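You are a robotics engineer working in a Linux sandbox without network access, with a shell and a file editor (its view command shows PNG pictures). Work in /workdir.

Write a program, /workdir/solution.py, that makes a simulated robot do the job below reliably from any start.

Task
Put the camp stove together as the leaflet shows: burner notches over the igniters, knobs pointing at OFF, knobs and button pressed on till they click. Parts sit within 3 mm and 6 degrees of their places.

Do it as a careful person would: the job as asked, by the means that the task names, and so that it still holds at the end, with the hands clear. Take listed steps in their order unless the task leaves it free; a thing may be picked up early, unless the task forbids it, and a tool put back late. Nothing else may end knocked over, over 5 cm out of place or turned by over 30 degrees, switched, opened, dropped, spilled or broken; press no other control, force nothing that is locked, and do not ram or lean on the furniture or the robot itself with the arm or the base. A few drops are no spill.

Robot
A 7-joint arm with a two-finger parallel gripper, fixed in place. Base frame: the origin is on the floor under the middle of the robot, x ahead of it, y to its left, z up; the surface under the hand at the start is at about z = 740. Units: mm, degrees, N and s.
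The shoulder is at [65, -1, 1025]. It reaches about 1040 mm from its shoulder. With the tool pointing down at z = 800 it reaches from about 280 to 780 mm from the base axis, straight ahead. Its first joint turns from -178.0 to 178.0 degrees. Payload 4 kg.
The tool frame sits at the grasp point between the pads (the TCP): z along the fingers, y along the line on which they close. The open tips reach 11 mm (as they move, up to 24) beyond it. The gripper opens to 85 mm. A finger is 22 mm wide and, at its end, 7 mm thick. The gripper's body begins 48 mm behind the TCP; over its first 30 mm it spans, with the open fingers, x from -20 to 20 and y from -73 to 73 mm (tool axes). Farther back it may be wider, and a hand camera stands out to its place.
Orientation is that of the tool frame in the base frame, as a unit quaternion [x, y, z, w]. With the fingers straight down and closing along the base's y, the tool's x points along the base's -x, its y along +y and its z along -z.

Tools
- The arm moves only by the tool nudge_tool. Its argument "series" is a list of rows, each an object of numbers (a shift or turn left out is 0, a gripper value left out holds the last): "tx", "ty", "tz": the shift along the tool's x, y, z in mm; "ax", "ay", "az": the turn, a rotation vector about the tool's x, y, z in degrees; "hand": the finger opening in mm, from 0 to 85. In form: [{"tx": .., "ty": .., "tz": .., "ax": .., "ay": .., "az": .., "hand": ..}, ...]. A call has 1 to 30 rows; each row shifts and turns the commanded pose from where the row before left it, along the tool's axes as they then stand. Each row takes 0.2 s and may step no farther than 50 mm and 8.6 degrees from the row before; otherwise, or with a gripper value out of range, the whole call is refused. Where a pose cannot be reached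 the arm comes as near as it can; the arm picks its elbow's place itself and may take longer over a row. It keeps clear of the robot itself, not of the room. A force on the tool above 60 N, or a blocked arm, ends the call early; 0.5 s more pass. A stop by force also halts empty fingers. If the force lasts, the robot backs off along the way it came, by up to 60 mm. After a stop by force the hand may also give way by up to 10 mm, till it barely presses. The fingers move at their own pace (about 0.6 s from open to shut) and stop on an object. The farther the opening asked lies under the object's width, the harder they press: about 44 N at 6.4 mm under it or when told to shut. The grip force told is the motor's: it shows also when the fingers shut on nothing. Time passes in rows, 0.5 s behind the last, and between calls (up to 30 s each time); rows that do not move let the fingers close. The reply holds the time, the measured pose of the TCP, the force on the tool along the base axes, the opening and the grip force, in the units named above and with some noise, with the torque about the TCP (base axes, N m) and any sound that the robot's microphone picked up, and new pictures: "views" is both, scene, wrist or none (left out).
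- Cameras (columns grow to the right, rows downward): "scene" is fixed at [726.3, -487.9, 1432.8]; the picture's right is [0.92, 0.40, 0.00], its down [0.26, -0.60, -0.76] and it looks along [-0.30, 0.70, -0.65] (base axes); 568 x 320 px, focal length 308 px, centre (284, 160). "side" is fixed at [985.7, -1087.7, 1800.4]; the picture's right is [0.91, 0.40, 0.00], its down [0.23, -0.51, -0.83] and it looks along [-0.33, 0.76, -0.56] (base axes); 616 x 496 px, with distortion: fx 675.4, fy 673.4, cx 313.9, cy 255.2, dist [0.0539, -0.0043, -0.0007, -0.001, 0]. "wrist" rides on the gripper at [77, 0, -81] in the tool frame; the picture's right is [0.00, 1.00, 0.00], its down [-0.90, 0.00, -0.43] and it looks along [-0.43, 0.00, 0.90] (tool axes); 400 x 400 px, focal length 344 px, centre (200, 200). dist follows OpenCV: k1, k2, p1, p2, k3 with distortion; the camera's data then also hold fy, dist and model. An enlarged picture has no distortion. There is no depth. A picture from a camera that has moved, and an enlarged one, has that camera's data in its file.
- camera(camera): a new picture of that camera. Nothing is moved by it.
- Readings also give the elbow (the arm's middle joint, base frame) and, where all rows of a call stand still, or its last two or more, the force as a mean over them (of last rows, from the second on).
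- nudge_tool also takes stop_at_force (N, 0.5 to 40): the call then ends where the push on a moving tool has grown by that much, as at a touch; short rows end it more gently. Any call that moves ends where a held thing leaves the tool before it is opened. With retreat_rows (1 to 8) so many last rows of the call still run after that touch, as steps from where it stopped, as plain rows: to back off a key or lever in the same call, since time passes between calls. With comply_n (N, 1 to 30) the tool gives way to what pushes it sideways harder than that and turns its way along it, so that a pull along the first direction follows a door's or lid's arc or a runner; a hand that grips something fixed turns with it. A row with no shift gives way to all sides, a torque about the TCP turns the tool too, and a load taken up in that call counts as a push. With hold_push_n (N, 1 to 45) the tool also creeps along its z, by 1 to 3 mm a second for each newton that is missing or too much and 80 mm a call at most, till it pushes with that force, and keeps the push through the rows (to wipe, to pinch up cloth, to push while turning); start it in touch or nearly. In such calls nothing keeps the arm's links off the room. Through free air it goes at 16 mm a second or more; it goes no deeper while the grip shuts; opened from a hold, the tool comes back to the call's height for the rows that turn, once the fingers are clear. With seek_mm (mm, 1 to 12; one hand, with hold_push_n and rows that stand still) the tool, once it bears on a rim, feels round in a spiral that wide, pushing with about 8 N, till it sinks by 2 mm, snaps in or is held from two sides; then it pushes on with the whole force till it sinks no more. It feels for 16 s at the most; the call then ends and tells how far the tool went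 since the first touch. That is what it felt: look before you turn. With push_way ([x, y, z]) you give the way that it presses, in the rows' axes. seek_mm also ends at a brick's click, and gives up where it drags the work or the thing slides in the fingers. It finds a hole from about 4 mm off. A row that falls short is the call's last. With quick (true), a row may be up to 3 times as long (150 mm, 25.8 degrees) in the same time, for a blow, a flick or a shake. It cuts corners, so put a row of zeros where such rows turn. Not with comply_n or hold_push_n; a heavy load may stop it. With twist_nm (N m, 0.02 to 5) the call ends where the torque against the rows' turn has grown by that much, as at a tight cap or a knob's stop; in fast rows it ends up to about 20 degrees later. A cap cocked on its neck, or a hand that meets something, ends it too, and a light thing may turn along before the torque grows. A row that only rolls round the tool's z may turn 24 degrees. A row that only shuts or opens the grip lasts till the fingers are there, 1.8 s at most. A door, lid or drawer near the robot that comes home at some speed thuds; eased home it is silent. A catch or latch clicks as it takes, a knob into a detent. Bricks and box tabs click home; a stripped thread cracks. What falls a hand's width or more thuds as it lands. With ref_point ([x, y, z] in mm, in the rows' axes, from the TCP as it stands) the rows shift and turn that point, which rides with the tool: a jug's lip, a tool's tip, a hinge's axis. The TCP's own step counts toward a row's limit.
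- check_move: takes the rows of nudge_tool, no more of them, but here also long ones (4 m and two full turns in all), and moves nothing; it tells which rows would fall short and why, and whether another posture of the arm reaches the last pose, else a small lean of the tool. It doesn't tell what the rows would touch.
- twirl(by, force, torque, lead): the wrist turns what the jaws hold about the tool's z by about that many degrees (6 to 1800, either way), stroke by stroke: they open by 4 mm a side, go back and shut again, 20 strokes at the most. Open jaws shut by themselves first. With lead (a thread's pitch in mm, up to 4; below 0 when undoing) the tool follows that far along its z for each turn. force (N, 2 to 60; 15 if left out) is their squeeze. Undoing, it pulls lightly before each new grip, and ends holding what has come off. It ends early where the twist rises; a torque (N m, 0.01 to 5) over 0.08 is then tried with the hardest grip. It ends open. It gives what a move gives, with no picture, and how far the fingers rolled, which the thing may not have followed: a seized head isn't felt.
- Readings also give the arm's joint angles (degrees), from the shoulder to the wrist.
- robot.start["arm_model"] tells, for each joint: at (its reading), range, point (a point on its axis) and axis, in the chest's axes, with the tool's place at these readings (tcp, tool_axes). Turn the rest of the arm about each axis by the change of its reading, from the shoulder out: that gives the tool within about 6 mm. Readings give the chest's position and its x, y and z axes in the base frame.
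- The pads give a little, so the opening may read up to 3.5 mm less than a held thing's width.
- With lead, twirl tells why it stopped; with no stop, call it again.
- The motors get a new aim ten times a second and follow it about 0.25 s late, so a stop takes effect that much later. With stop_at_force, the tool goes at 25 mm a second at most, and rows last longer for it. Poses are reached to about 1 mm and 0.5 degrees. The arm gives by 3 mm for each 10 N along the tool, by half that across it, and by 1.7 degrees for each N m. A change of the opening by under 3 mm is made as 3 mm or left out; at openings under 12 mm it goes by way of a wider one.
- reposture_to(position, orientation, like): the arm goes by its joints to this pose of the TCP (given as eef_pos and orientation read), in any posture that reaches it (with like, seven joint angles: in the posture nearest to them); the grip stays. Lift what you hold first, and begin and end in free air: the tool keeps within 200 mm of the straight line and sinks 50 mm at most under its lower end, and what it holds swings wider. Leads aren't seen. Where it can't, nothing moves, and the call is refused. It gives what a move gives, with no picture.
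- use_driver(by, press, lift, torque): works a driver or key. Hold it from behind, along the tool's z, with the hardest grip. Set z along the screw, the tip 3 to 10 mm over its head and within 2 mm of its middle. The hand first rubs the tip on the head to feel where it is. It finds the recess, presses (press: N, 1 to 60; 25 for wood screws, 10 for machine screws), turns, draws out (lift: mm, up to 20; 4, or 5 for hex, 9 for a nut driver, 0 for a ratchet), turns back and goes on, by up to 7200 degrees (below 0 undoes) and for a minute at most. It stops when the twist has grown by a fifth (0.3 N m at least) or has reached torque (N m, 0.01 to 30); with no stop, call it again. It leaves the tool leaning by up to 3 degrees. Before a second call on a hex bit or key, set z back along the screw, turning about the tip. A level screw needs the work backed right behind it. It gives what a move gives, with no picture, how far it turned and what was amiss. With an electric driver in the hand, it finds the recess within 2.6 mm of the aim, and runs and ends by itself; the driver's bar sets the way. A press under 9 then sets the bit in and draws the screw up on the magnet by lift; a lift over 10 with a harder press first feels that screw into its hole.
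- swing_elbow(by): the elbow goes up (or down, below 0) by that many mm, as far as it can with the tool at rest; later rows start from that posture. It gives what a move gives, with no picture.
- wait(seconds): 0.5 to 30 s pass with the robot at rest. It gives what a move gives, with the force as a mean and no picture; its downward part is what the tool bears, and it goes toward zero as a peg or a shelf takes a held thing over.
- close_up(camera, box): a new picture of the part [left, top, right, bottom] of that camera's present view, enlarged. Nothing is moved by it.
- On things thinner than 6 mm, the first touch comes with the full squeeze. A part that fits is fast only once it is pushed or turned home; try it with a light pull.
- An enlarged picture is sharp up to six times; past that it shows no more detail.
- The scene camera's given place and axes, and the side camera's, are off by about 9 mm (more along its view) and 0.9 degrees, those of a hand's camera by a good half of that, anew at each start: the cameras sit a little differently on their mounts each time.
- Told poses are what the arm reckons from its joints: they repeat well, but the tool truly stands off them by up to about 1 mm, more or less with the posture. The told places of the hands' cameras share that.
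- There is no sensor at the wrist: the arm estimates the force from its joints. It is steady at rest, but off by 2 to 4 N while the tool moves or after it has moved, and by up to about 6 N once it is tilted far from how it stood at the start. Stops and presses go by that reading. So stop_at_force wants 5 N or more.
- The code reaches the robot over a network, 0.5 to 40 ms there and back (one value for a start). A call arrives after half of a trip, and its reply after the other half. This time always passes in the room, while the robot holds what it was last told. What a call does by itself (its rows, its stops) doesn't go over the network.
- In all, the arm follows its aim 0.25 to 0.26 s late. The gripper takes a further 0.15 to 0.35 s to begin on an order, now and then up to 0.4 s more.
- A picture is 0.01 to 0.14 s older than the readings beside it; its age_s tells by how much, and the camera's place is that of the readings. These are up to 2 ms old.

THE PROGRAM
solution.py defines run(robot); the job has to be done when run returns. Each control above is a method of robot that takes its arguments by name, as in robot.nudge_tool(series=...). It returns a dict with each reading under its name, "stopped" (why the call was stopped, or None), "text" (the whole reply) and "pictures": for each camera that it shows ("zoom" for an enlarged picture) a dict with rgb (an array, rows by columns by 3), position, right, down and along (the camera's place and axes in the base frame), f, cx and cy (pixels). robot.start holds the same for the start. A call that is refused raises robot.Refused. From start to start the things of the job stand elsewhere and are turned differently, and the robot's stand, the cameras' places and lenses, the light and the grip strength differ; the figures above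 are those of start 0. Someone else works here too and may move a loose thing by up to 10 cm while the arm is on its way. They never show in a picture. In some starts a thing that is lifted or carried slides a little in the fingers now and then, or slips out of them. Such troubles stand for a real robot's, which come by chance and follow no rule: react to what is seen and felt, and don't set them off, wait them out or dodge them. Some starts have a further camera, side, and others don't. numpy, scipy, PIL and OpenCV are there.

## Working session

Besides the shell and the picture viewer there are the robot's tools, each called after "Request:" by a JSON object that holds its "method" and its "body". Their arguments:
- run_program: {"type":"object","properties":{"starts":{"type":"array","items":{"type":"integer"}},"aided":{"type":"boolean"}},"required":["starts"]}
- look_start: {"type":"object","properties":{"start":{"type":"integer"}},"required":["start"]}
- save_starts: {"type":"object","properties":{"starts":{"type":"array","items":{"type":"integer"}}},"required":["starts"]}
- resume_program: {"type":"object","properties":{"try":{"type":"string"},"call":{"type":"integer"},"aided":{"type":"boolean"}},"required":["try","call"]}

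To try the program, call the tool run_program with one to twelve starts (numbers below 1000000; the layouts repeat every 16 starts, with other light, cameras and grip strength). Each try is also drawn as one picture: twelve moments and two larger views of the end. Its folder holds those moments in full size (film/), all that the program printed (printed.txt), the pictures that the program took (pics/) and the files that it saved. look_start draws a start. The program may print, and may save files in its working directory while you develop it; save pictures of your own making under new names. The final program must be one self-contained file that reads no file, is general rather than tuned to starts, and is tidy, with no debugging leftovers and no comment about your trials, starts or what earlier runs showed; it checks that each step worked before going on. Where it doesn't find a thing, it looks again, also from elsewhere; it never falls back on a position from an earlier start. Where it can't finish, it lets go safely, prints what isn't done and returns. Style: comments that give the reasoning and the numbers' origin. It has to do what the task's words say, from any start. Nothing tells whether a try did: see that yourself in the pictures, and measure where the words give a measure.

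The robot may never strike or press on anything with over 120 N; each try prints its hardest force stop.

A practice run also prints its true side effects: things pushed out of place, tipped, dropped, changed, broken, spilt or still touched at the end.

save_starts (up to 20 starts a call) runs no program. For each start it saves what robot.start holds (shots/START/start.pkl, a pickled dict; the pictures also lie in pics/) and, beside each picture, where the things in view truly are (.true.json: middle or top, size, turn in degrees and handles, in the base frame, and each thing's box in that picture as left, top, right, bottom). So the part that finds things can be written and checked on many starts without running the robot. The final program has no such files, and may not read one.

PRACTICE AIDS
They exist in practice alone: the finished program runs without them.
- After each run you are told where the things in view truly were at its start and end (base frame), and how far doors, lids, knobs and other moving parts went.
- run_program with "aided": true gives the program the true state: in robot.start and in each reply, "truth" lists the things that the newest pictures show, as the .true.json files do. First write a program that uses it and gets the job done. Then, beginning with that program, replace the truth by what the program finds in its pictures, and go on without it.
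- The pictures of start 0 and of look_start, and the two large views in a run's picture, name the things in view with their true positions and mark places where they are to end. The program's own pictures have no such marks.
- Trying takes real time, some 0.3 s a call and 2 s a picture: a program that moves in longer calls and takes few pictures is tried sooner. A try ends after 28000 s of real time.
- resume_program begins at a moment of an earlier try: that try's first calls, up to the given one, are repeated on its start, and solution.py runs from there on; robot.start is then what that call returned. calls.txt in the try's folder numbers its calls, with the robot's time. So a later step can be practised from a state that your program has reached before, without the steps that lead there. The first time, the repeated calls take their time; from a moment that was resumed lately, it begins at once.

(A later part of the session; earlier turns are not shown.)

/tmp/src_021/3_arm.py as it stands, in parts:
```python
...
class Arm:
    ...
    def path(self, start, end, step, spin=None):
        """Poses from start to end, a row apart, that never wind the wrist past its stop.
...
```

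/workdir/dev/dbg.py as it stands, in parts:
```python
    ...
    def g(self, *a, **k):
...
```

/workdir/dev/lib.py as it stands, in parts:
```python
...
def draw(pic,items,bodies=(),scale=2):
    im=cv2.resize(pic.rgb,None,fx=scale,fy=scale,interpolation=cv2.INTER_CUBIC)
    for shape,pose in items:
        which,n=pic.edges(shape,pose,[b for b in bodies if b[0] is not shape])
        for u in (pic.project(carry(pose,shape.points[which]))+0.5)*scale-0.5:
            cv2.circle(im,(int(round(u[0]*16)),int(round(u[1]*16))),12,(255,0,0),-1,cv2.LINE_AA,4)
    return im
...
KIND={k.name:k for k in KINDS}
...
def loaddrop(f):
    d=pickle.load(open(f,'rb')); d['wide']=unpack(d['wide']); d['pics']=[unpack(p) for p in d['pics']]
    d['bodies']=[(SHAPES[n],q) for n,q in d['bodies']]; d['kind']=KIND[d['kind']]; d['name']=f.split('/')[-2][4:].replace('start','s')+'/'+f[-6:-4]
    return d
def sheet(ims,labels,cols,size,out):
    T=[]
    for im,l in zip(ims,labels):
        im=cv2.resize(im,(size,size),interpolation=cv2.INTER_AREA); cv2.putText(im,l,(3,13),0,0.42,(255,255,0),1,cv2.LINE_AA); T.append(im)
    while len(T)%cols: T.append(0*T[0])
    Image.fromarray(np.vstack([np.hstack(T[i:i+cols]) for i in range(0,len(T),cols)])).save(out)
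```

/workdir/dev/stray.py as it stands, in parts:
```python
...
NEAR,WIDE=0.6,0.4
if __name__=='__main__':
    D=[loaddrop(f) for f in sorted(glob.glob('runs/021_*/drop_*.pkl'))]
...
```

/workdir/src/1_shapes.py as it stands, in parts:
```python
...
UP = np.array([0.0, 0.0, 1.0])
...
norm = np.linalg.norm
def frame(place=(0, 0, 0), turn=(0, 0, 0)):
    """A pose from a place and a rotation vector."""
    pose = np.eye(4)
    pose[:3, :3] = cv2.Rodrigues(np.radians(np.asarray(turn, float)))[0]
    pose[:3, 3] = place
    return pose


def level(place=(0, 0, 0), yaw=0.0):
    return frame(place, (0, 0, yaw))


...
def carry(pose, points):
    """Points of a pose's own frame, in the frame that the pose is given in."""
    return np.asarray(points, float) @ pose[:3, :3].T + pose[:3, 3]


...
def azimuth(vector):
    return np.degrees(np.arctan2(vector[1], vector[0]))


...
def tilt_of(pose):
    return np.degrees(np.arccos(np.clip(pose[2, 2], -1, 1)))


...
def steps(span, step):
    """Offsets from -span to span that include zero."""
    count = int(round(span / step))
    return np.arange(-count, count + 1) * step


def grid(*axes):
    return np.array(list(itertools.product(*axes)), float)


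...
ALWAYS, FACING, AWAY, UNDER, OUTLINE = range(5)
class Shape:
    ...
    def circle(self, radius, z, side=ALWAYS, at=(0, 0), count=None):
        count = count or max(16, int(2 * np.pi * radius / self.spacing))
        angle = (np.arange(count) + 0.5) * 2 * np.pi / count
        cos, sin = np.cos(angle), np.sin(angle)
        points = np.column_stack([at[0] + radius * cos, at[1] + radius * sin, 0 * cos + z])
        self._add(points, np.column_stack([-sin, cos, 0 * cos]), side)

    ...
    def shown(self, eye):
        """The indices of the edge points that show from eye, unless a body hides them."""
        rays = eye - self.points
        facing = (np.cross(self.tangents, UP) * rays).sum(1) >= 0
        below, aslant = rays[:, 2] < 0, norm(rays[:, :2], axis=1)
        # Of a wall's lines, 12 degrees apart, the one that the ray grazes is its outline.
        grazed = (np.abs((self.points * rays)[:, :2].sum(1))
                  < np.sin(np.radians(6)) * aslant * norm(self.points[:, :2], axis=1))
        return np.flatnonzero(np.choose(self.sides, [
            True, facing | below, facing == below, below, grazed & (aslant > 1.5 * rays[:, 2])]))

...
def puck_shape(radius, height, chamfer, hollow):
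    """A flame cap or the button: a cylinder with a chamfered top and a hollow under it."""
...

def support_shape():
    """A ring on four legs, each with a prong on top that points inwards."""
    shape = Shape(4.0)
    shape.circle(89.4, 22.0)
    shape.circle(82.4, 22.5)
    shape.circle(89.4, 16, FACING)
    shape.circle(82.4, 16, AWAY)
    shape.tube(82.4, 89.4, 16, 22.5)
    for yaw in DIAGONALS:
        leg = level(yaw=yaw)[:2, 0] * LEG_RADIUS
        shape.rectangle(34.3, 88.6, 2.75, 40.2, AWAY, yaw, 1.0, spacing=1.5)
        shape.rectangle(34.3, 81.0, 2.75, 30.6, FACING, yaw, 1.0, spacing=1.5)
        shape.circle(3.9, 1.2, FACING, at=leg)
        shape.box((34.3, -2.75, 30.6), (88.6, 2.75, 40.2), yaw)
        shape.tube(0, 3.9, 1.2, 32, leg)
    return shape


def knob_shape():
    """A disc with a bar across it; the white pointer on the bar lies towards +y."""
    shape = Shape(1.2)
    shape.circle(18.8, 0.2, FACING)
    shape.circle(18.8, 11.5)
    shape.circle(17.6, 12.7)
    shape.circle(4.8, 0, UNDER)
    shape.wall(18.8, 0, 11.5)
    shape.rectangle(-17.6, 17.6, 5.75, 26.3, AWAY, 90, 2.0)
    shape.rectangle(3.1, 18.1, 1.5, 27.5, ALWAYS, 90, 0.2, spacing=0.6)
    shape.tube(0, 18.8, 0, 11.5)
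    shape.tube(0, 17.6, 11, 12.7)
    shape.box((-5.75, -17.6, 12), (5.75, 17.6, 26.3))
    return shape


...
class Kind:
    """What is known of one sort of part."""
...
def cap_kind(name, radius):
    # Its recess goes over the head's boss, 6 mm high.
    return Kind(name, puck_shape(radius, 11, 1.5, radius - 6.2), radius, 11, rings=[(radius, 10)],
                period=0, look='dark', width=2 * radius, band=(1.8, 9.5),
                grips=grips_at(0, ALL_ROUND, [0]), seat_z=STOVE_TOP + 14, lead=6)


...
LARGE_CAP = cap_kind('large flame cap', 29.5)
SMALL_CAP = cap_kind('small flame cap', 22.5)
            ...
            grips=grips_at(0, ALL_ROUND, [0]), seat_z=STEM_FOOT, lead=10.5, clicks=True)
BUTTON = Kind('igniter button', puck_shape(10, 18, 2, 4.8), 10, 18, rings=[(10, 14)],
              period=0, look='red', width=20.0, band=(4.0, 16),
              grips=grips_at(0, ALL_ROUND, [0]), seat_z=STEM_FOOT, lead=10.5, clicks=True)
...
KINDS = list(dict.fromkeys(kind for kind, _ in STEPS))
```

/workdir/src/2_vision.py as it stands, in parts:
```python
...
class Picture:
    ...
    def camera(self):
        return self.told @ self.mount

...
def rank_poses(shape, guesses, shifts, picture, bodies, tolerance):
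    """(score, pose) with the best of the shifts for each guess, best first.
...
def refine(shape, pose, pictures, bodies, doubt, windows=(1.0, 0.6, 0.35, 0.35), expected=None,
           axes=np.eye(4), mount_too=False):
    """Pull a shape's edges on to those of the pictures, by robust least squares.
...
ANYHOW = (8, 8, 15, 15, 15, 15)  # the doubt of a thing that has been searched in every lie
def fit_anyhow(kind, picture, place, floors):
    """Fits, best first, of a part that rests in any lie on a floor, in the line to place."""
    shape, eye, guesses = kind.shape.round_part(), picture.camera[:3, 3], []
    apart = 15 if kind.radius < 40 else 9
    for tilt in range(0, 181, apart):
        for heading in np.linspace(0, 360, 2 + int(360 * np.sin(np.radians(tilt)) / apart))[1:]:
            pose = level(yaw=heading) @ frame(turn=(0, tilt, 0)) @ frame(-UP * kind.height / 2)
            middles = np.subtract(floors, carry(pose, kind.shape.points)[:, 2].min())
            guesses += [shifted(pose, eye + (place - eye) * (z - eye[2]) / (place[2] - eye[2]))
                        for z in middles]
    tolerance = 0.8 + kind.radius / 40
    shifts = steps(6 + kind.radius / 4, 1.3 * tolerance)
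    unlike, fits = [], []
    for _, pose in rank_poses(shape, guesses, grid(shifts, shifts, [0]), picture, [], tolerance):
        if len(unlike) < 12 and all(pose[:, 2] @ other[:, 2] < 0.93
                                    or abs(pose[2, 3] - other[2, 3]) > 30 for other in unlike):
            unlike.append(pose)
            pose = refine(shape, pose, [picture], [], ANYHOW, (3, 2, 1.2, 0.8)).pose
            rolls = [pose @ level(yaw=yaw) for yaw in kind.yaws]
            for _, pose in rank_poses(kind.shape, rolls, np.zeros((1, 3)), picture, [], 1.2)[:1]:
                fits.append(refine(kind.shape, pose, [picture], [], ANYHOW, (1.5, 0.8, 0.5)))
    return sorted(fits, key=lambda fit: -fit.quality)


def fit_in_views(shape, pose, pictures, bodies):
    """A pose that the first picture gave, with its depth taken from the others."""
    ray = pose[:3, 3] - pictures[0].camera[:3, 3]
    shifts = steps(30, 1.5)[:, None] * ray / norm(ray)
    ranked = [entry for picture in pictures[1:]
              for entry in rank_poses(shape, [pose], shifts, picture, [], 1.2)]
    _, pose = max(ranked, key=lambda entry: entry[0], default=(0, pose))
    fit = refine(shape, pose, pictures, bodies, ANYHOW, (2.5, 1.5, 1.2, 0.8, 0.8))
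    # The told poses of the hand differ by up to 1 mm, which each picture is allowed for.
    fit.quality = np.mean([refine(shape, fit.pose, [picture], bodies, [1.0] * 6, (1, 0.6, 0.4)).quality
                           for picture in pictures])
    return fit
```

View /tmp/m.png

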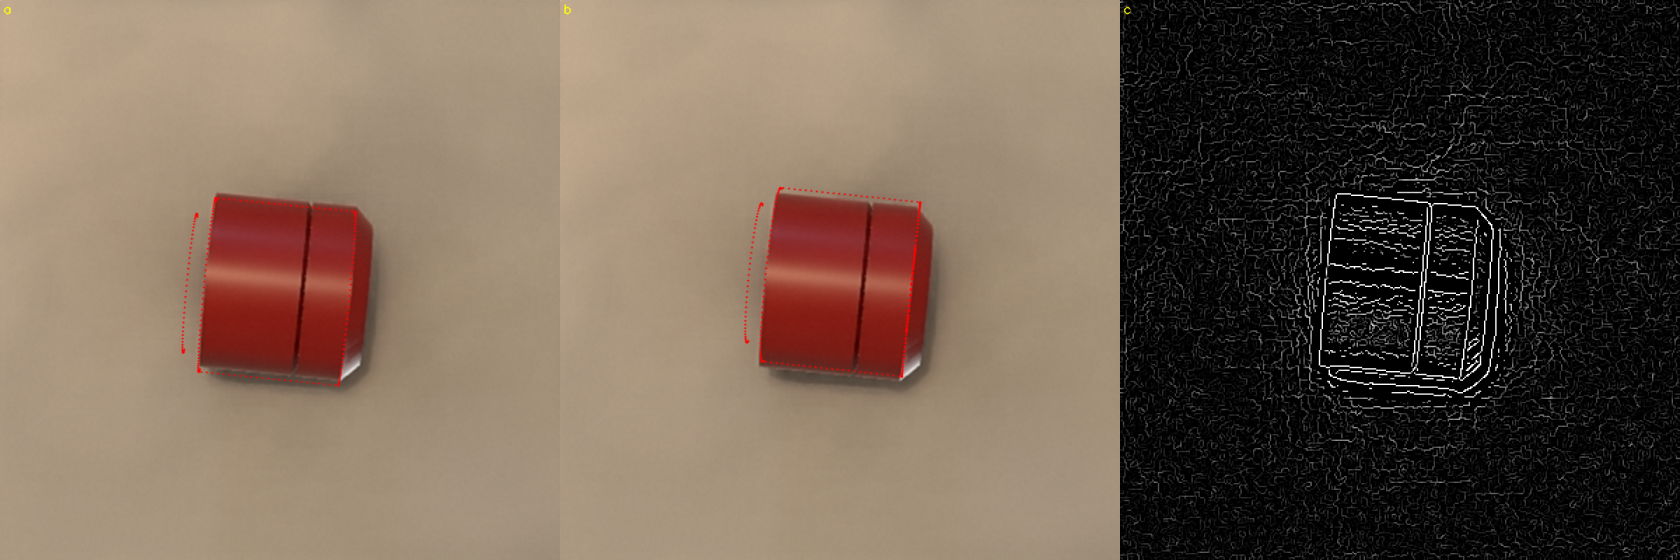

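```bash
cd /workdir; cat > dev/q9.py <<'E'
import sys; sys.path.insert(0,'/workdir/dev')
from lib import *
for n,kind in (('10/drop_02',LARGE_CAP),('14/drop_02',LARGE_CAP),('0/drop_03',SMALL_CAP),('14/drop_03',SMALL_CAP)):
    d=loaddrop(f'runs/021_start{n}.pkl')
    pose=level((*d['centre'][:2],751))@frame(turn=(180,0,0))
    out=[]
    for h in (6.2,6.5,6.75,7,7.25,7.5):
        sh=puck_shape(kind.radius,11,1.5,kind.radius-h)
        out.append((h,round(float(fit_in_views(sh,pose,d['pics'],[]).quality),2)))
    print(n,out)
for n in ('10/drop_06','14/drop_06','0/drop_06'):
    d=loaddrop(f'runs/021_start{n}.pkl'); kind=BUTTON
    place=d['centre']
    fits=fit_anyhow(kind,d['pics'][0],place,(740,810)); pose=max([fit_in_views(kind.shape,f.pose,d['pics'],[]) for f in fits[:8]],key=lambda f:f.quality).pose
    out=[]
    for z in (10,10.25,10.5,10.75,11,11.25,11.5):
        sh=puck_shape(10,18,2,4.8); sh.circle(10,z,FACING)
        out.append((z,round(float(fit_in_views(sh,pose,d['pics'],[]).quality),2)))
    print(n,out)
E
python3 dev/q9.py
```

```text
10/drop_02 [(6.2, 0.65), (6.5, 0.75), (6.75, 0.82), (7, 0.8), (7.25, 0.82), (7.5, 0.82)]
14/drop_02 [(6.2, 0.67), (6.5, 0.72), (6.75, 0.82), (7, 0.8), (7.25, 0.84), (7.5, 0.83)]
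0/drop_03 [(6.2, 0.69), (6.5, 0.79), (6.75, 0.77), (7, 0.82), (7.25, 0.82), (7.5, 0.76)]
14/drop_03 [(6.2, 0.7), (6.5, 0.77), (6.75, 0.83), (7, 0.84), (7.25, 0.89), (7.5, 0.84)]
10/drop_06 [(10, 0.61), (10.25, 0.61), (10.5, 0.61), (10.75, 0.62), (11, 0.61), (11.25, 0.61), (11.5, 0.62)]
14/drop_06 [(10, 0.96), (10.25, 0.96), (10.5, 0.97), (10.75, 0.97), (11, 0.97), (11.25, 0.98), (11.5, 0.98)]
0/drop_06 [(10, 0.98), (10.25, 0.98), (10.5, 0.99), (10.75, 0.99), (11, 0.98), (11.25, 0.99), (11.5, 0.99)]
```

```bash
cd /workdir; python3 - <<'E'
p='/workdir/src/1_shapes.py'; s=open(p).read()
s=s.replace("np.sin(np.radians(6)) * aslant","np.sin(np.radians(6.5)) * aslant")
s=s.replace("radius - 6.2","radius - 7.15")
s=s.replace('''def support_shape():''','''def button_shape():
    shape = puck_shape(10, 18, 2, 4.8)
    shape.circle(10, 10.85, FACING)  # a seam
    return shape


def support_shape():''')
s=s.replace("Kind('igniter button', puck_shape(10, 18, 2, 4.8),","Kind('igniter button', button_shape(),")
open(p,'w').write(s)
p='/workdir/src/2_vision.py'; s=open(p).read()
s=s.replace("fits.append(refine(kind.shape, pose, [picture], [], ANYHOW, (1.5, 0.8, 0.5)))","fits.append(refine(kind.shape, pose, [picture], [], ANYHOW, (3, 1.5, 0.8, 0.5)))")
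open(p,'w').write(s)
E
cat > dev/fall3.py <<'E'
import sys; sys.path.insert(0,'/workdir/dev')
from lib import *
from multiprocessing import Pool
cv2.setNumThreads(1)
def solve(a):
    n,seed=a
    s,k=n.split('/'); f=glob.glob(f'runs/*_start{s[1:]}/drop_{k}.pkl')[-1]
    d=loaddrop(f); rng=np.random.default_rng(seed)
    kind=d['kind']; pics=d['pics']; bodies=d['bodies']
    pics=pics[seed%3:]+pics[:seed%3]
    place=d['centre']+np.append(rng.normal(0,2+kind.radius/12,2),0)
    fits=fit_anyhow(kind,pics[0],place,(740,810))
    fit=max([fit_in_views(kind.shape,f.pose,pics,bodies) for f in fits[:8]],key=lambda f:f.quality)
    return '%.2f/%.2f/%3d/%4d'%(fits[0].quality,fit.quality,tilt_of(fit.pose),azimuth(fit.pose[:,2]))
with Pool(2) as P:
    for n in sys.argv[1:]:
        print(n,*P.map(solve,[(n,k) for k in range(6)],1),sep='  ',flush=True)
E
OMP_NUM_THREADS=1 OPENBLAS_NUM_THREADS=1 python3 dev/fall3.py s14/07 s5/05 s5/06 s10/06 s10/04 s5/04 s10/03 s14/03
```

```text
s14/07  0.61/0.48/  5/-125  0.52/0.50/  3/ -97  0.90/0.90/  0/-120  0.72/0.51/179/ -78  0.50/0.51/  3/ -97  0.90/0.90/  0/-120
s5/05  0.62/0.60/ 89/-164  0.62/0.70/ 89/-164  0.79/0.74/ 89/-164  0.61/0.69/ 89/-165  0.61/0.74/ 89/-164  0.78/0.74/ 89/-164
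s5/06  0.56/0.48/160/ 162  0.85/0.78/ 90/ 169  0.95/0.86/ 90/ 169  0.51/0.49/159/ 163  0.82/0.87/ 90/ 169  0.94/0.73/ 90/ 170
s10/06  0.59/0.48/167/-174  0.89/0.89/ 90/ -95  0.95/0.89/ 90/ -95  0.58/0.89/ 90/ -95  0.87/0.89/ 90/ -95  0.96/0.90/ 90/ -95
s10/04  0.88/0.87/130/-119  0.85/0.87/130/-119  0.96/0.88/130/-119  0.89/0.87/130/-119  0.86/0.88/130/-119  0.96/0.88/130/-119
s5/04  0.94/0.79/  1/-173  0.77/0.78/  1/ -41  0.84/0.81/  1/-119  0.94/0.80/  1/ 178  0.77/0.78/  1/ -41  0.89/0.81/  1/-102
s10/03  0.85/0.83/ 89/ -73  0.88/0.84/ 89/ -73  0.73/0.84/ 89/ -73  0.82/0.83/ 89/ -73  0.88/0.84/ 89/ -73  0.73/0.84/ 89/ -73
s14/03  0.97/0.89/179/ -38  0.66/0.73/173/ 104  0.83/0.89/177/ -69  1.00/0.89/179/ -41  0.68/0.75/173/ 104  0.83/0.89/176/ -78
```

```bash
cd /workdir; cat > dev/q8.py <<'E'
import sys; sys.path.insert(0,'/workdir/dev')
import lib
from lib import *
np.set_printoptions(precision=2,suppress=True,linewidth=200)
n=sys.argv[1]; s,k=n.split('/'); d=loaddrop(glob.glob(f'runs/*_start{s[1:]}/drop_{k}.pkl')[-1]); kind=d['kind']; p=d['pics'][0]
rp=lib.rank_poses
def spy(shape,G,shifts,*a):
    R=rp(shape,G,shifts,*a)
    if len(shifts)>1: print([(round(float(s),2),int(tilt_of(q)),int(azimuth(q[:,2])),int(q[2,3]-740)) for s,q in R[:40]])
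    return R
lib.rank_poses=spy
rng=np.random.default_rng(0)
fits=fit_anyhow(kind,p,d['centre']+np.append(rng.normal(0,2+kind.radius/12,2),0),(740,810))
print([(round(float(f.quality),2),int(tilt_of(f.pose)),int(azimuth(f.pose[:,2])),int(f.pose[2,3]-740)) for f in fits])
E
python3 dev/q8.py s5/06; python3 dev/q8.py s14/07
```

```text
[(0.68, 165, 154, 19), (0.66, 150, 90, 19), (0.65, 165, 102, 19), (0.65, 135, 84, 18), (0.65, 0, 0, 70), (0.64, 135, 169, 18), (0.64, 14, -51, 2), (0.63, 14, 51, 2), (0.63, 165, -102, 19), (0.63, 164, -154, 19), (0.62, 150, -90, 19), (0.62, 119, 85, 16), (0.62, 135, -169, 18), (0.62, 135, -105, 18), (0.62, 14, -102, 2), (0.61, 14, 0, 2), (0.61, 165, 51, 19), (0.61, 119, -102, 16), (0.61, 150, 180, 19), (0.6, 150, -120, 19), (0.59, 135, -84, 18), (0.59, 135, 0, 18), (0.59, 15, -154, 2), (0.59, 135, 148, 18), (0.59, 14, 102, 2), (0.58, 119, 68, 16), (0.58, 29, -90, 4), (0.58, 59, -102, 8), (0.58, 150, 150, 19), (0.58, 29, 59, 4), (0.57, 135, 63, 18), (0.57, 135, 105, 18), (0.57, 150, 0, 19), (0.57, 164, -154, 89), (0.57, 29, 29, 4), (0.57, 45, 84, 7), (0.57, 165, 0, 19), (0.57, 135, -21, 18), (0.57, 29, 90, 4), (0.56, 14, 0, 72)]
[(0.56, 65, -99, -11), (0.49, 5, -47, 15), (0.49, 162, 173, 16), (0.48, 119, 79, -2), (0.47, 139, 171, 14), (0.46, 4, 27, 14), (0.44, 145, 79, 0), (0.42, 139, -96, 6), (0.41, 162, -99, 6), (0.4, 12, 98, 11), (0.38, 128, -11, 9), (0.38, 13, 164, 26)]
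[(0.88, 170, -154, 49), (0.87, 9, -154, 8), (0.87, 18, 27, 18), (0.87, 162, 27, 57), (0.87, 180, 0, 40), (0.86, 170, -102, 49), (0.86, 170, 0, 49), (0.85, 18, 110, 18), (0.85, 26, 18, 28), (0.85, 170, -51, 49), (0.85, 0, 0, -1), (0.85, 170, 102, 49), (0.85, 18, -166, 18), (0.85, 18, -138, 18), (0.85, 18, -55, 18), (0.85, 18, -110, 18), (0.84, 170, 51, 49), (0.84, 8, -102, 8), (0.84, 162, -166, 57), (0.84, 8, 102, 8), (0.84, 8, 0, 8), (0.84, 18, 55, 18), (0.84, 162, -138, 57), (0.84, 8, 51, 8), (0.84, 18, 0, 18), (0.84, 8, 154, 8), (0.84, 8, -51, 8), (0.83, 162, -110, 57), (0.83, 18, -83, 18), (0.83, 170, 154, 49), (0.83, 162, 83, 57), (0.83, 162, 55, 57), (0.82, 18, -27, 18), (0.82, 162, -55, 57), (0.82, 162, 0, 57), (0.82, 18, 166, 18), (0.82, 162, 166, 57), (0.82, 18, 138, 18), (0.81, 18, 83, 18), (0.81, 26, 37, 28)]
[(0.61, 6, -138, 1), (0.53, 166, -152, 47), (0.39, 164, 159, 51), (0.39, 165, 91, 51), (0.39, 163, 31, 52), (0.37, 16, 30, 14), (0.35, 159, -38, 47), (0.34, 159, -99, 54), (0.31, 19, 111, 14), (0.27, 146, -147, 67), (0.22, 31, -139, 31), (0.2, 23, -53, 25)]
```

```bash
cd /workdir; python3 - <<'E'
p='/workdir/src/2_vision.py'; s=open(p).read()
a=s.index("    tolerance = 0.8 + kind.radius / 40\n"); b=s.index("    return sorted(fits, key=lambda fit: -fit.quality)")
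s=s[:a]+'''    tolerance = min(2.5, kind.size / 22)
    shifts, windows = steps(2 + kind.size / 4, 1.3 * tolerance), np.geomspace(2 * tolerance, 0.5, 4)
    ranked = rank_poses(shape, guesses, grid(shifts, shifts, [0]), picture, [], tolerance)
    ranked.sort(key=lambda entry: -entry[0] - 0.1 * (abs(entry[1][2, 2]) > 0.999))  # flat first
    unlike, fits = [], []
    for _, pose in ranked:
        if len(unlike) < 12 and all(pose[:, 2] @ other[:, 2] < 0.93
                                    or abs(pose[2, 3] - other[2, 3]) > 30 for other in unlike):
            unlike.append(pose)
            pose = refine(shape, pose, [picture], [], ANYHOW, windows).pose
            rolls = [pose @ level(yaw=yaw) for yaw in kind.yaws]
            for _, pose in rank_poses(kind.shape, rolls, np.zeros((1, 3)), picture, [], 1.2)[:1]:
                fits.append(refine(kind.shape, pose, [picture], [], ANYHOW, windows))
'''+s[b:]
open(p,'w').write(s)
E
export OMP_NUM_THREADS=1 OPENBLAS_NUM_THREADS=1;  python3 dev/fall3.py s14/07 s5/05 s5/06 s10/06 s10/04 s5/04 s10/03 s14/03 s14/08 s5/07 s0/05;  python3 dev/fall.py 'runs/021_*/drop_*.pkl'
```

```text
s14/07  0.88/0.91/  0/-120  0.94/0.91/  0/-120  0.90/0.91/  0/-119  0.88/0.91/  0/-119  0.94/0.91/  0/-120  0.90/0.91/  0/-119
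s5/05  0.60/0.40/ 95/  15  0.66/0.74/ 89/-164  0.79/0.70/ 89/-164  0.51/0.63/ 89/-165  0.72/0.74/ 89/-164  0.79/0.70/ 89/-164
s5/06  0.63/0.51/160/ 159  0.82/0.88/ 90/ 169  0.94/0.75/ 90/ 169  0.47/0.40/146/  84  0.83/0.77/ 90/ 169  0.94/0.72/ 90/ 170
s10/06  0.58/0.90/ 90/ -95  0.90/0.89/ 90/ -95  0.96/0.89/ 90/ -95  0.57/0.45/143/  92  0.88/0.89/ 90/ -95  0.96/0.89/ 90/ -95
s10/04  0.88/0.87/130/-119  0.76/0.88/130/-119  0.95/0.87/130/-119  0.87/0.88/130/-119  0.76/0.88/130/-119  0.96/0.88/130/-119
s5/04  0.94/0.80/  1/ 176  0.79/0.78/  1/ -36  0.89/0.79/  1/-112  0.94/0.81/  1/ 174  0.79/0.78/  1/ -36  0.80/0.80/  1/-113
s10/03  0.87/0.83/ 89/ -73  0.87/0.84/ 89/ -73  0.73/0.84/ 89/ -73  0.83/0.84/ 89/ -73  0.87/0.85/ 89/ -73  0.75/0.84/ 89/ -73
s14/03  0.99/0.89/177/ -73  0.69/0.74/173/ 101  0.84/0.90/177/ -75  0.97/0.89/179/ -34  0.68/0.84/174/ -98  0.83/0.88/176/ -75
s14/08  0.86/0.54/  0/ 145  0.89/0.89/179/ -64  0.85/0.89/179/ -64  0.91/0.89/179/ -64  0.89/0.89/179/ -64  0.85/0.89/179/ -64
s5/07  0.82/0.82/179/ -67  0.88/0.82/179/ -69  0.74/0.83/179/ -67  0.82/0.83/179/ -68  0.88/0.82/179/ -66  0.73/0.82/179/ -68
s0/05  0.96/0.84/  0/ -79  0.79/0.85/  0/ -84  0.79/0.85/  0/-120  0.96/0.84/  0/ -77  0.80/0.84/  0/ -82  0.78/0.85/  0/-122
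s0/09   large drip bowl    q 0.94 (1 view 0.99 best 0.99) tilt   0 low   0.4 err [-1. -0.  1.] rival 0.46/177  t 6.7 3.1 strays 2
s10/09  large drip bowl    q 0.98 (1 view 0.96 best 0.97) tilt   0 low   1.1 err [-0. -1.  2.] rival 0.51/175  t 6.9 3.4 strays 1
s0/10   small drip bowl    q 0.95 (1 view 0.44 best 0.99) tilt   0 low   0.4 err [-1. -0.  1.] rival 0.40/177  t 4.6 2.6 strays 3
s10/10  small drip bowl    q 0.92 (1 view 0.47 best 0.98) tilt   1 low  -0.0 err [ 0. -1.  1.] rival 0.42/176  t 5.1 2.8 strays 2
s0/00   large burner head  q 0.87 (1 view 0.94 best 0.94) tilt 179 low  -0.1 err [-0.  0.  0.] rival 0.14/ 10  t 2.5 1.8 strays 3
s10/00  large burner head  q 0.81 (1 view 0.74 best 0.89) tilt 179 low  -0.1 err [ 0. -1.  0.] rival 0.19/  1  t 2.5 1.7 strays 1
s5/00   large burner head  q 0.87 (1 view 0.93 best 0.93) tilt 179 low   0.2 err [-1.  1.  0.] rival 0.15/ 25  t 2.6 1.7 strays 2
s0/01   small burner head  q 0.76 (1 view 0.47 best 0.78) tilt  12 low  66.2 err [-0. -1. -0.] rival 0.57/ 15  t 2.3 1.9 strays 3
s10/01  small burner head  q 0.81 (1 view 0.78 best 0.88) tilt 179 low   0.4 err [-0. -1.  0.] rival 0.17/142  t 2.2 1.5 strays 1
s14/01  small burner head  q 0.88 (1 view 0.82 best 0.88) tilt  11 low  72.9 err [-0.  0. -0.] rival 0.50/169  t 2.3 1.9 strays 1
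s0/02   large flame cap    q 0.97 (1 view 0.99 best 0.99) tilt   2 low  69.4 err [-0. -0. -0.] rival 0.43/169  t 1.6 1.6 strays 3
s10/02  large flame cap    q 0.85 (1 view 0.84 best 0.85) tilt 179 low  -0.2 err [ 0. -0.  0.] rival 0.35/ 22  t 1.5 1.7 strays 2
s14/02  large flame cap    q 0.85 (1 view 0.87 best 0.90) tilt 179 low  -0.0 err [ 0. -0.  1.] rival 0.31/ 21  t 1.6 1.7 strays 1
s5/02   large flame cap    q 0.91 (1 view 0.99 best 0.99) tilt   5 low  67.9 err [-1.  0.  0.] rival 0.40/172  t 1.7 1.7 strays 2
s0/03   small flame cap    q 0.89 (1 view 0.84 best 0.97) tilt 176 low  -0.6 err [-1.  0.  0.] rival 0.44/ 22  t 1.8 1.7 strays 1
s10/03  small flame cap    q 0.84 (1 view 0.84 best 0.84) tilt  89 low   0.2 err [ 0. -1. -0.] rival 0.32/ 74  t 1.8 1.8 strays 3
s14/03  small flame cap    q 0.88 (1 view 0.96 best 0.99) tilt 179 low   0.1 err [-1. -0.  1.] rival 0.38/ 26  t 1.7 1.8 strays 2
s5/03   small flame cap    q 0.89 (1 view 0.86 best 0.86) tilt  90 low   0.7 err [-0. -1.  0.] rival 0.36/ 79  t 1.7 1.7 strays 3
s0/08   pan support        q 0.89 (1 view 0.89 best 0.89) tilt  34 low   0.3 err [-1. -1.  1.] rival 0.51/145  t 9.0 2.9 strays 1
s10/07  pan support        q 0.87 (1 view 0.91 best 0.91) tilt  34 low   0.5 err [ 1. -1.  1.] rival 0.43/145  t 8.6 2.9 strays 3
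s10/08  pan support        q 0.44 (1 view 0.66 best 0.66) tilt   0 low  59.6 err [-3.  1. -2.] rival 0.33/ 30  t 9.2 3.2 strays 1
s14/07  pan support        q 0.91 (1 view 0.88 best 0.88) tilt   0 low   1.2 err [ 0. -1. -0.] rival 0.52/179  t 8.3 3.5 strays 2
s14/08  pan support        q 0.89 (1 view 0.91 best 0.91) tilt 179 low   0.9 err [-0. -0.  1.] rival 0.55/  0  t 8.4 3.6 strays 1
s5/07   pan support        q 0.82 (1 view 0.79 best 0.82) tilt 179 low   1.0 err [-0. -0.  1.] rival 0.67/  0  t 8.1 3.6 strays 1
s5/08   pan support        q 0.87 (1 view 0.87 best 0.87) tilt  34 low   0.3 err [-0.  0.  1.] rival 0.52/145  t 9.1 3.1 strays 1
s0/04   knob               q 0.96 (1 view 0.46 best 1.00) tilt 179 low   0.5 err [-1. -0.  2.] rival 0.25/ 66  t 2.2 1.6 strays 1
s0/05   knob               q 0.84 (1 view 0.96 best 0.96) tilt   0 low   0.7 err [-0. -0.  1.] rival 0.72/175  t 2.2 1.6 strays 2
s10/04  knob               q 0.87 (1 view 0.88 best 0.88) tilt 130 low   0.5 err [ 0. -0.  0.] rival 0.41/159  t 2.2 1.7 strays 3
s10/05  knob               q 0.85 (1 view 0.96 best 0.96) tilt   0 low  70.2 err [ 0. -0. -0.] rival 0.68/173  t 2.2 1.6 strays 3
s14/04  knob               q 0.86 (1 view 0.88 best 0.88) tilt 130 low   0.6 err [ 0. -1.  0.] rival 0.33/159  t 2.3 1.8 strays 2
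s14/05  knob               q 0.96 (1 view 0.52 best 0.99) tilt 178 low   0.3 err [ 0. -0.  1.] rival 0.00/  0  t 2.3 1.7 strays 3
s5/04   knob               q 0.81 (1 view 0.93 best 0.94) tilt   1 low   1.5 err [-0. -0.  2.] rival 0.64/174  t 2.3 1.8 strays 2
s5/05   knob               q 0.41 (1 view 0.33 best 0.36) tilt  95 low   0.3 err [14.  3. -0.] rival 0.35/ 59  t 2.5 2.0 strays 2
s0/06   igniter button     q 0.99 (1 view 0.78 best 1.00) tilt 179 low   0.9 err [0. 0. 1.] rival 0.60/  3  t 2.6 2.0 strays 2
s10/06  igniter button     q 0.89 (1 view 0.57 best 0.57) tilt  90 low   0.4 err [ 1. -0.  0.] rival 0.57/151  t 2.7 2.2 strays 1
s14/06  igniter button     q 0.98 (1 view 0.99 best 1.00) tilt 178 low   0.2 err [-1. -0.  0.] rival 0.58/  2  t 2.5 2.0 strays 2
s5/06   igniter button     q 0.88 (1 view 0.83 best 0.83) tilt  90 low  -0.9 err [-0.  1. -1.] rival 0.46/160  t 2.6 2.3 strays 1
```

```bash
cd /workdir; python3 - <<'E'
p='/workdir/src/2_vision.py'; s=open(p).read()
a=s.index("def fit_in_views(")
s=s[:a]+'''def fit_in_views(shape, pose, first, second, bodies):
    """A pose that one picture gave, with its depth taken from a second one."""
    ray = pose[:3, 3] - first.camera[:3, 3]
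    for _, pose in rank_poses(shape, [pose], steps(30, 1.5)[:, None] * ray / norm(ray), second, [], 1.2):
        break
    fit = refine(shape, pose, [first, second], bodies, ANYHOW, (2.5, 1.5, 1.2, 0.8, 0.8))
    # The told poses of the hand differ by up to 1 mm, which each picture is allowed for.
    fit.quality = np.mean([refine(shape, fit.pose, [picture], bodies, [1.0] * 6, (1, 0.6, 0.4)).quality
                           for picture in (first, second)])
    return fit
'''
s=s.replace('''    ranked.sort(key=lambda entry: -entry[0] - 0.1 * (abs(entry[1][2, 2]) > 0.999))  # flat first
''','')
open(p,'w').write(s)
E
cat > dev/fall.py <<'E'
import sys; sys.path.insert(0,'/workdir/dev')
from lib import *
from multiprocessing import Pool
cv2.setNumThreads(1)
np.set_printoptions(precision=2,suppress=True,linewidth=200)
def solve(f):
    d=loaddrop(f); rng=np.random.default_rng(len(f)+int(f[-6:-4])+int(os.environ.get('SEED',0)))
    kind=KIND[sys.argv[2]] if len(sys.argv)>2 else d['kind']; pics=d['pics']; bodies=d['bodies']
    place=d['centre']+np.append(rng.normal(0,1+kind.radius/12,2),0)
    t0=time.time()
    first=fit_anyhow(kind,pics[0],place,(740,810))[0]
    middle=carry(first.pose,UP*kind.height/2); e0=middle-d['centre']
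    t1=time.time()
    out=[(fit_in_views(kind.shape,f.pose,*v,bodies),f.quality) for v in (pics[1:],pics[:0:-1]) for f in [first]+fit_anyhow(kind,v[0],middle,(740,810))[:4]]
    out=sorted([(g.quality,q,g.pose) for g,q in out],key=lambda o:-o[0])
    q,q1,pose=out[0]
    rival=[o for o in out if o[2][:3,2]@pose[:3,2]<0.9]
    err=carry(pose,UP*kind.height/2)-d['centre']
    low=carry(pose,kind.shape.points)[:,2].min()-740
    line='%-7s %-18s first %.2f dz %3d  q %.2f tilt %3d low %5.1f err %.1f rival %.2f/%3d  t %.0f'%(d['name'],d['kind'].name,first.quality,e0[2],q,tilt_of(pose),low,norm(err),rival[0][0] if rival else 0,tilt_of(rival[0][2]) if rival else 0,time.time()-t0)
    p=d['pics'][1]; p.rgb=(np.sqrt(p.rgb/255)*255).astype(np.uint8)
    return KINDS.index(d['kind']),line,draw(p,[(kind.shape,pose)],d['bodies'],1),d['name']
if __name__=='__main__':
    with Pool(2) as P: R=sorted(P.map(solve,sorted(glob.glob(sys.argv[1])),1),key=lambda r:r[0])
    for r in R: print(r[1])
    sheet([r[2] for r in R],[r[3] for r in R],8,220,'/tmp/m.png')
E
export OMP_NUM_THREADS=1 OPENBLAS_NUM_THREADS=1; python3 dev/fall.py 'runs/021_*/drop_*.pkl'
```

```text
s0/09   large drip bowl    first 0.99 dz   1  q 0.92 tilt   0 low  -0.1 err 1.3 rival 0.29/128  t 19
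s10/09  large drip bowl    first 0.97 dz   1  q 0.99 tilt   0 low   1.1 err 2.3 rival 0.00/  0  t 21
s0/10   small drip bowl    first 0.99 dz   1  q 0.93 tilt   0 low   0.5 err 1.5 rival 0.00/  0  t 16
s10/10  small drip bowl    first 0.98 dz   1  q 0.89 tilt   0 low   0.5 err 1.4 rival 0.40/166  t 17
s0/00   large burner head  first 0.95 dz   0  q 0.82 tilt 179 low   0.1 err 0.3 rival 0.44/131  t 8
s10/00  large burner head  first 0.89 dz   0  q 0.78 tilt 179 low  -0.1 err 0.7 rival 0.32/130  t 8
s5/00   large burner head  first 0.94 dz   1  q 0.85 tilt 179 low   0.1 err 0.9 rival 0.34/132  t 8
s0/01   small burner head  first 0.78 dz   1  q 0.93 tilt   3 low  70.7 err 1.4 rival 0.39/ 40  t 8
s10/01  small burner head  first 0.89 dz   0  q 0.77 tilt 179 low   0.3 err 0.9 rival 0.49/128  t 7
s14/01  small burner head  first 0.87 dz   1  q 0.89 tilt  11 low  72.9 err 0.1 rival 0.00/  0  t 8
s0/02   large flame cap    first 1.00 dz   0  q 0.95 tilt   0 low  70.3 err 0.4 rival 0.65/179  t 6
s10/02  large flame cap    first 0.86 dz   1  q 0.85 tilt 178 low  -1.3 err 0.7 rival 0.45/ 12  t 5
s14/02  large flame cap    first 0.90 dz   1  q 0.82 tilt 179 low   0.3 err 1.1 rival 0.46/  8  t 6
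s5/02   large flame cap    first 0.99 dz   0  q 0.87 tilt   5 low  68.4 err 0.6 rival 0.62/173  t 6
s0/03   small flame cap    first 0.97 dz   0  q 0.86 tilt 179 low   0.5 err 1.1 rival 0.51/134  t 6
s10/03  small flame cap    first 0.87 dz   0  q 0.83 tilt  89 low   0.2 err 1.0 rival 0.60/ 93  t 6
s14/03  small flame cap    first 0.99 dz   0  q 0.84 tilt 179 low   0.4 err 1.3 rival 0.48/ 10  t 6
s5/03   small flame cap    first 0.87 dz   0  q 0.89 tilt  90 low   0.9 err 0.7 rival 0.30/144  t 6
s0/08   pan support        first 0.89 dz   0  q 0.90 tilt  34 low   0.4 err 1.6 rival 0.51/145  t 29
s10/07  pan support        first 0.90 dz   0  q 0.86 tilt  34 low   0.5 err 1.2 rival 0.45/145  t 27
s10/08  pan support        first 0.41 dz  20  q 0.86 tilt   8 low  53.2 err 1.1 rival 0.48/171  t 30
s14/07  pan support        first 0.88 dz   0  q 0.92 tilt   0 low   1.1 err 0.8 rival 0.41/179  t 25
s14/08  pan support        first 0.91 dz   0  q 0.88 tilt 179 low   0.9 err 0.9 rival 0.56/  0  t 25
s5/07   pan support        first 0.83 dz   3  q 0.82 tilt 179 low   1.1 err 1.1 rival 0.61/  0  t 26
s5/08   pan support        first 0.87 dz   0  q 0.87 tilt  34 low   0.3 err 0.7 rival 0.53/145  t 29
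s0/04   knob               first 1.00 dz   3  q 0.95 tilt 179 low   0.5 err 1.6 rival 0.53/152  t 7
s0/05   knob               first 0.96 dz   0  q 0.82 tilt   0 low   0.8 err 0.8 rival 0.77/178  t 8
s10/04  knob               first 0.88 dz   1  q 0.88 tilt 130 low   0.6 err 0.4 rival 0.39/ 45  t 7
s10/05  knob               first 0.96 dz   0  q 0.83 tilt   0 low  70.1 err 0.8 rival 0.48/158  t 7
s14/04  knob               first 0.87 dz   1  q 0.85 tilt 130 low   0.6 err 0.7 rival 0.35/154  t 8
s14/05  knob               first 0.99 dz   3  q 0.94 tilt 179 low   0.0 err 0.8 rival 0.50/153  t 7
s5/04   knob               first 0.94 dz   0  q 0.83 tilt   2 low   0.1 err 0.5 rival 0.79/177  t 8
s5/05   knob               first 0.53 dz -10  q 0.77 tilt  89 low   0.1 err 0.2 rival 0.37/ 73  t 7
s0/06   igniter button     first 1.00 dz   0  q 0.98 tilt 179 low   0.9 err 0.9 rival 0.56/152  t 8
s10/06  igniter button     first 0.84 dz   1  q 0.94 tilt  90 low   0.4 err 0.8 rival 0.66/ 90  t 9
s14/06  igniter button     first 0.99 dz   0  q 0.98 tilt 179 low   0.2 err 0.8 rival 0.58/151  t 9
s5/06   igniter button     first 0.83 dz   0  q 0.90 tilt  90 low  -0.9 err 0.9 rival 0.58/ 93  t 8
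```

```bash
cd /workdir; sed -i 's/shape.circle(4.8, 0, UNDER)/shape.circle(4.8, 0, UNDER, count=72)/' src/1_shapes.py
export OMP_NUM_THREADS=1 OPENBLAS_NUM_THREADS=1; for k in 'knob' 'small flame cap' 'large flame cap' 'small burner head' 'large burner head'; do echo "== $k"; python3 dev/fall.py 'runs/021_*/drop_0[0-6].pkl' "$k" | awk -v k="$k" '{for(i=1;i<=NF;i++) if($i=="q") q=$(i+1); if (q>0.45 && (k=="knob" || index($0,k)==0)) print}'; done
```

```text
== knob
s5/00   large burner head  first 0.71 dz  86  q 0.67 tilt 116 low -11.2 err 69.2 rival 0.60/ 56  t 6
s0/02   large flame cap    first 0.21 dz  48  q 0.47 tilt 103 low  36.6 err 46.7 rival 0.17/ 63  t 7
s10/02  large flame cap    first 0.44 dz  87  q 0.51 tilt  55 low -18.0 err 68.4 rival 0.46/141  t 6
s0/04   knob               first 1.00 dz   3  q 0.96 tilt 179 low   0.4 err 1.5 rival 0.00/  0  t 9
s0/05   knob               first 0.96 dz   0  q 0.82 tilt   0 low   0.8 err 0.8 rival 0.67/178  t 9
s10/04  knob               first 0.88 dz   1  q 0.88 tilt 130 low   0.6 err 0.4 rival 0.42/169  t 9
s10/05  knob               first 0.96 dz   0  q 0.83 tilt   0 low  70.1 err 0.8 rival 0.42/ 50  t 8
s14/04  knob               first 0.86 dz   1  q 0.87 tilt 130 low   0.6 err 0.7 rival 0.43/ 91  t 8
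s14/05  knob               first 0.99 dz   3  q 0.94 tilt 179 low  -0.0 err 0.7 rival 0.42/153  t 8
s5/04   knob               first 0.94 dz   0  q 0.83 tilt   2 low   0.1 err 0.5 rival 0.67/177  t 9
s5/05   knob               first 0.55 dz  -1  q 0.77 tilt  89 low   0.1 err 0.2 rival 0.40/ 74  t 8
== small flame cap
== large flame cap
s0/00   large burner head  first 0.75 dz   1  q 0.58 tilt 177 low   7.7 err 4.4 rival 0.48/  2  t 5
s10/00  large burner head  first 0.69 dz   2  q 0.48 tilt 178 low   7.9 err 4.1 rival 0.36/ 10  t 6
s5/00   large burner head  first 0.75 dz   2  q 0.56 tilt 177 low   7.8 err 4.5 rival 0.39/  4  t 5
s14/01  small burner head  first 0.35 dz  14  q 0.52 tilt  87 low  13.8 err 61.0 rival 0.26/102  t 5
== small burner head
s0/03   small flame cap    first 0.73 dz   1  q 0.71 tilt 176 low  -7.8 err 3.2 rival 0.46/141  t 7
s14/03  small flame cap    first 0.65 dz   2  q 0.58 tilt 176 low  -7.9 err 2.3 rival 0.51/142  t 7
s0/05   knob               first 0.53 dz   4  q 0.47 tilt  72 low -17.5 err 10.7 rival 0.39/112  t 8
== large burner head
s0/02   large flame cap    first 0.63 dz  -2  q 0.66 tilt 176 low  59.4 err 5.4 rival 0.46/135  t 8
s10/02  large flame cap    first 0.69 dz   0  q 0.69 tilt 177 low  -9.3 err 3.4 rival 0.43/136  t 8
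s14/02  large flame cap    first 0.63 dz   0  q 0.68 tilt 177 low  -8.5 err 2.7 rival 0.43/138  t 8
s5/02   large flame cap    first 0.66 dz  -2  q 0.59 tilt 172 low  59.0 err 4.5 rival 0.39/134  t 7
s5/03   small flame cap    first 0.40 dz  75  q 0.49 tilt  90 low -13.8 err 12.1 rival 0.35/ 89  t 7
s10/05  knob               first 0.50 dz -48  q 0.51 tilt  71 low 106.6 err 65.9 rival 0.37/108  t 7
s14/06  igniter button     first 0.34 dz   5  q 0.56 tilt 157 low  36.9 err 49.3 rival 0.24/ 60  t 6
```

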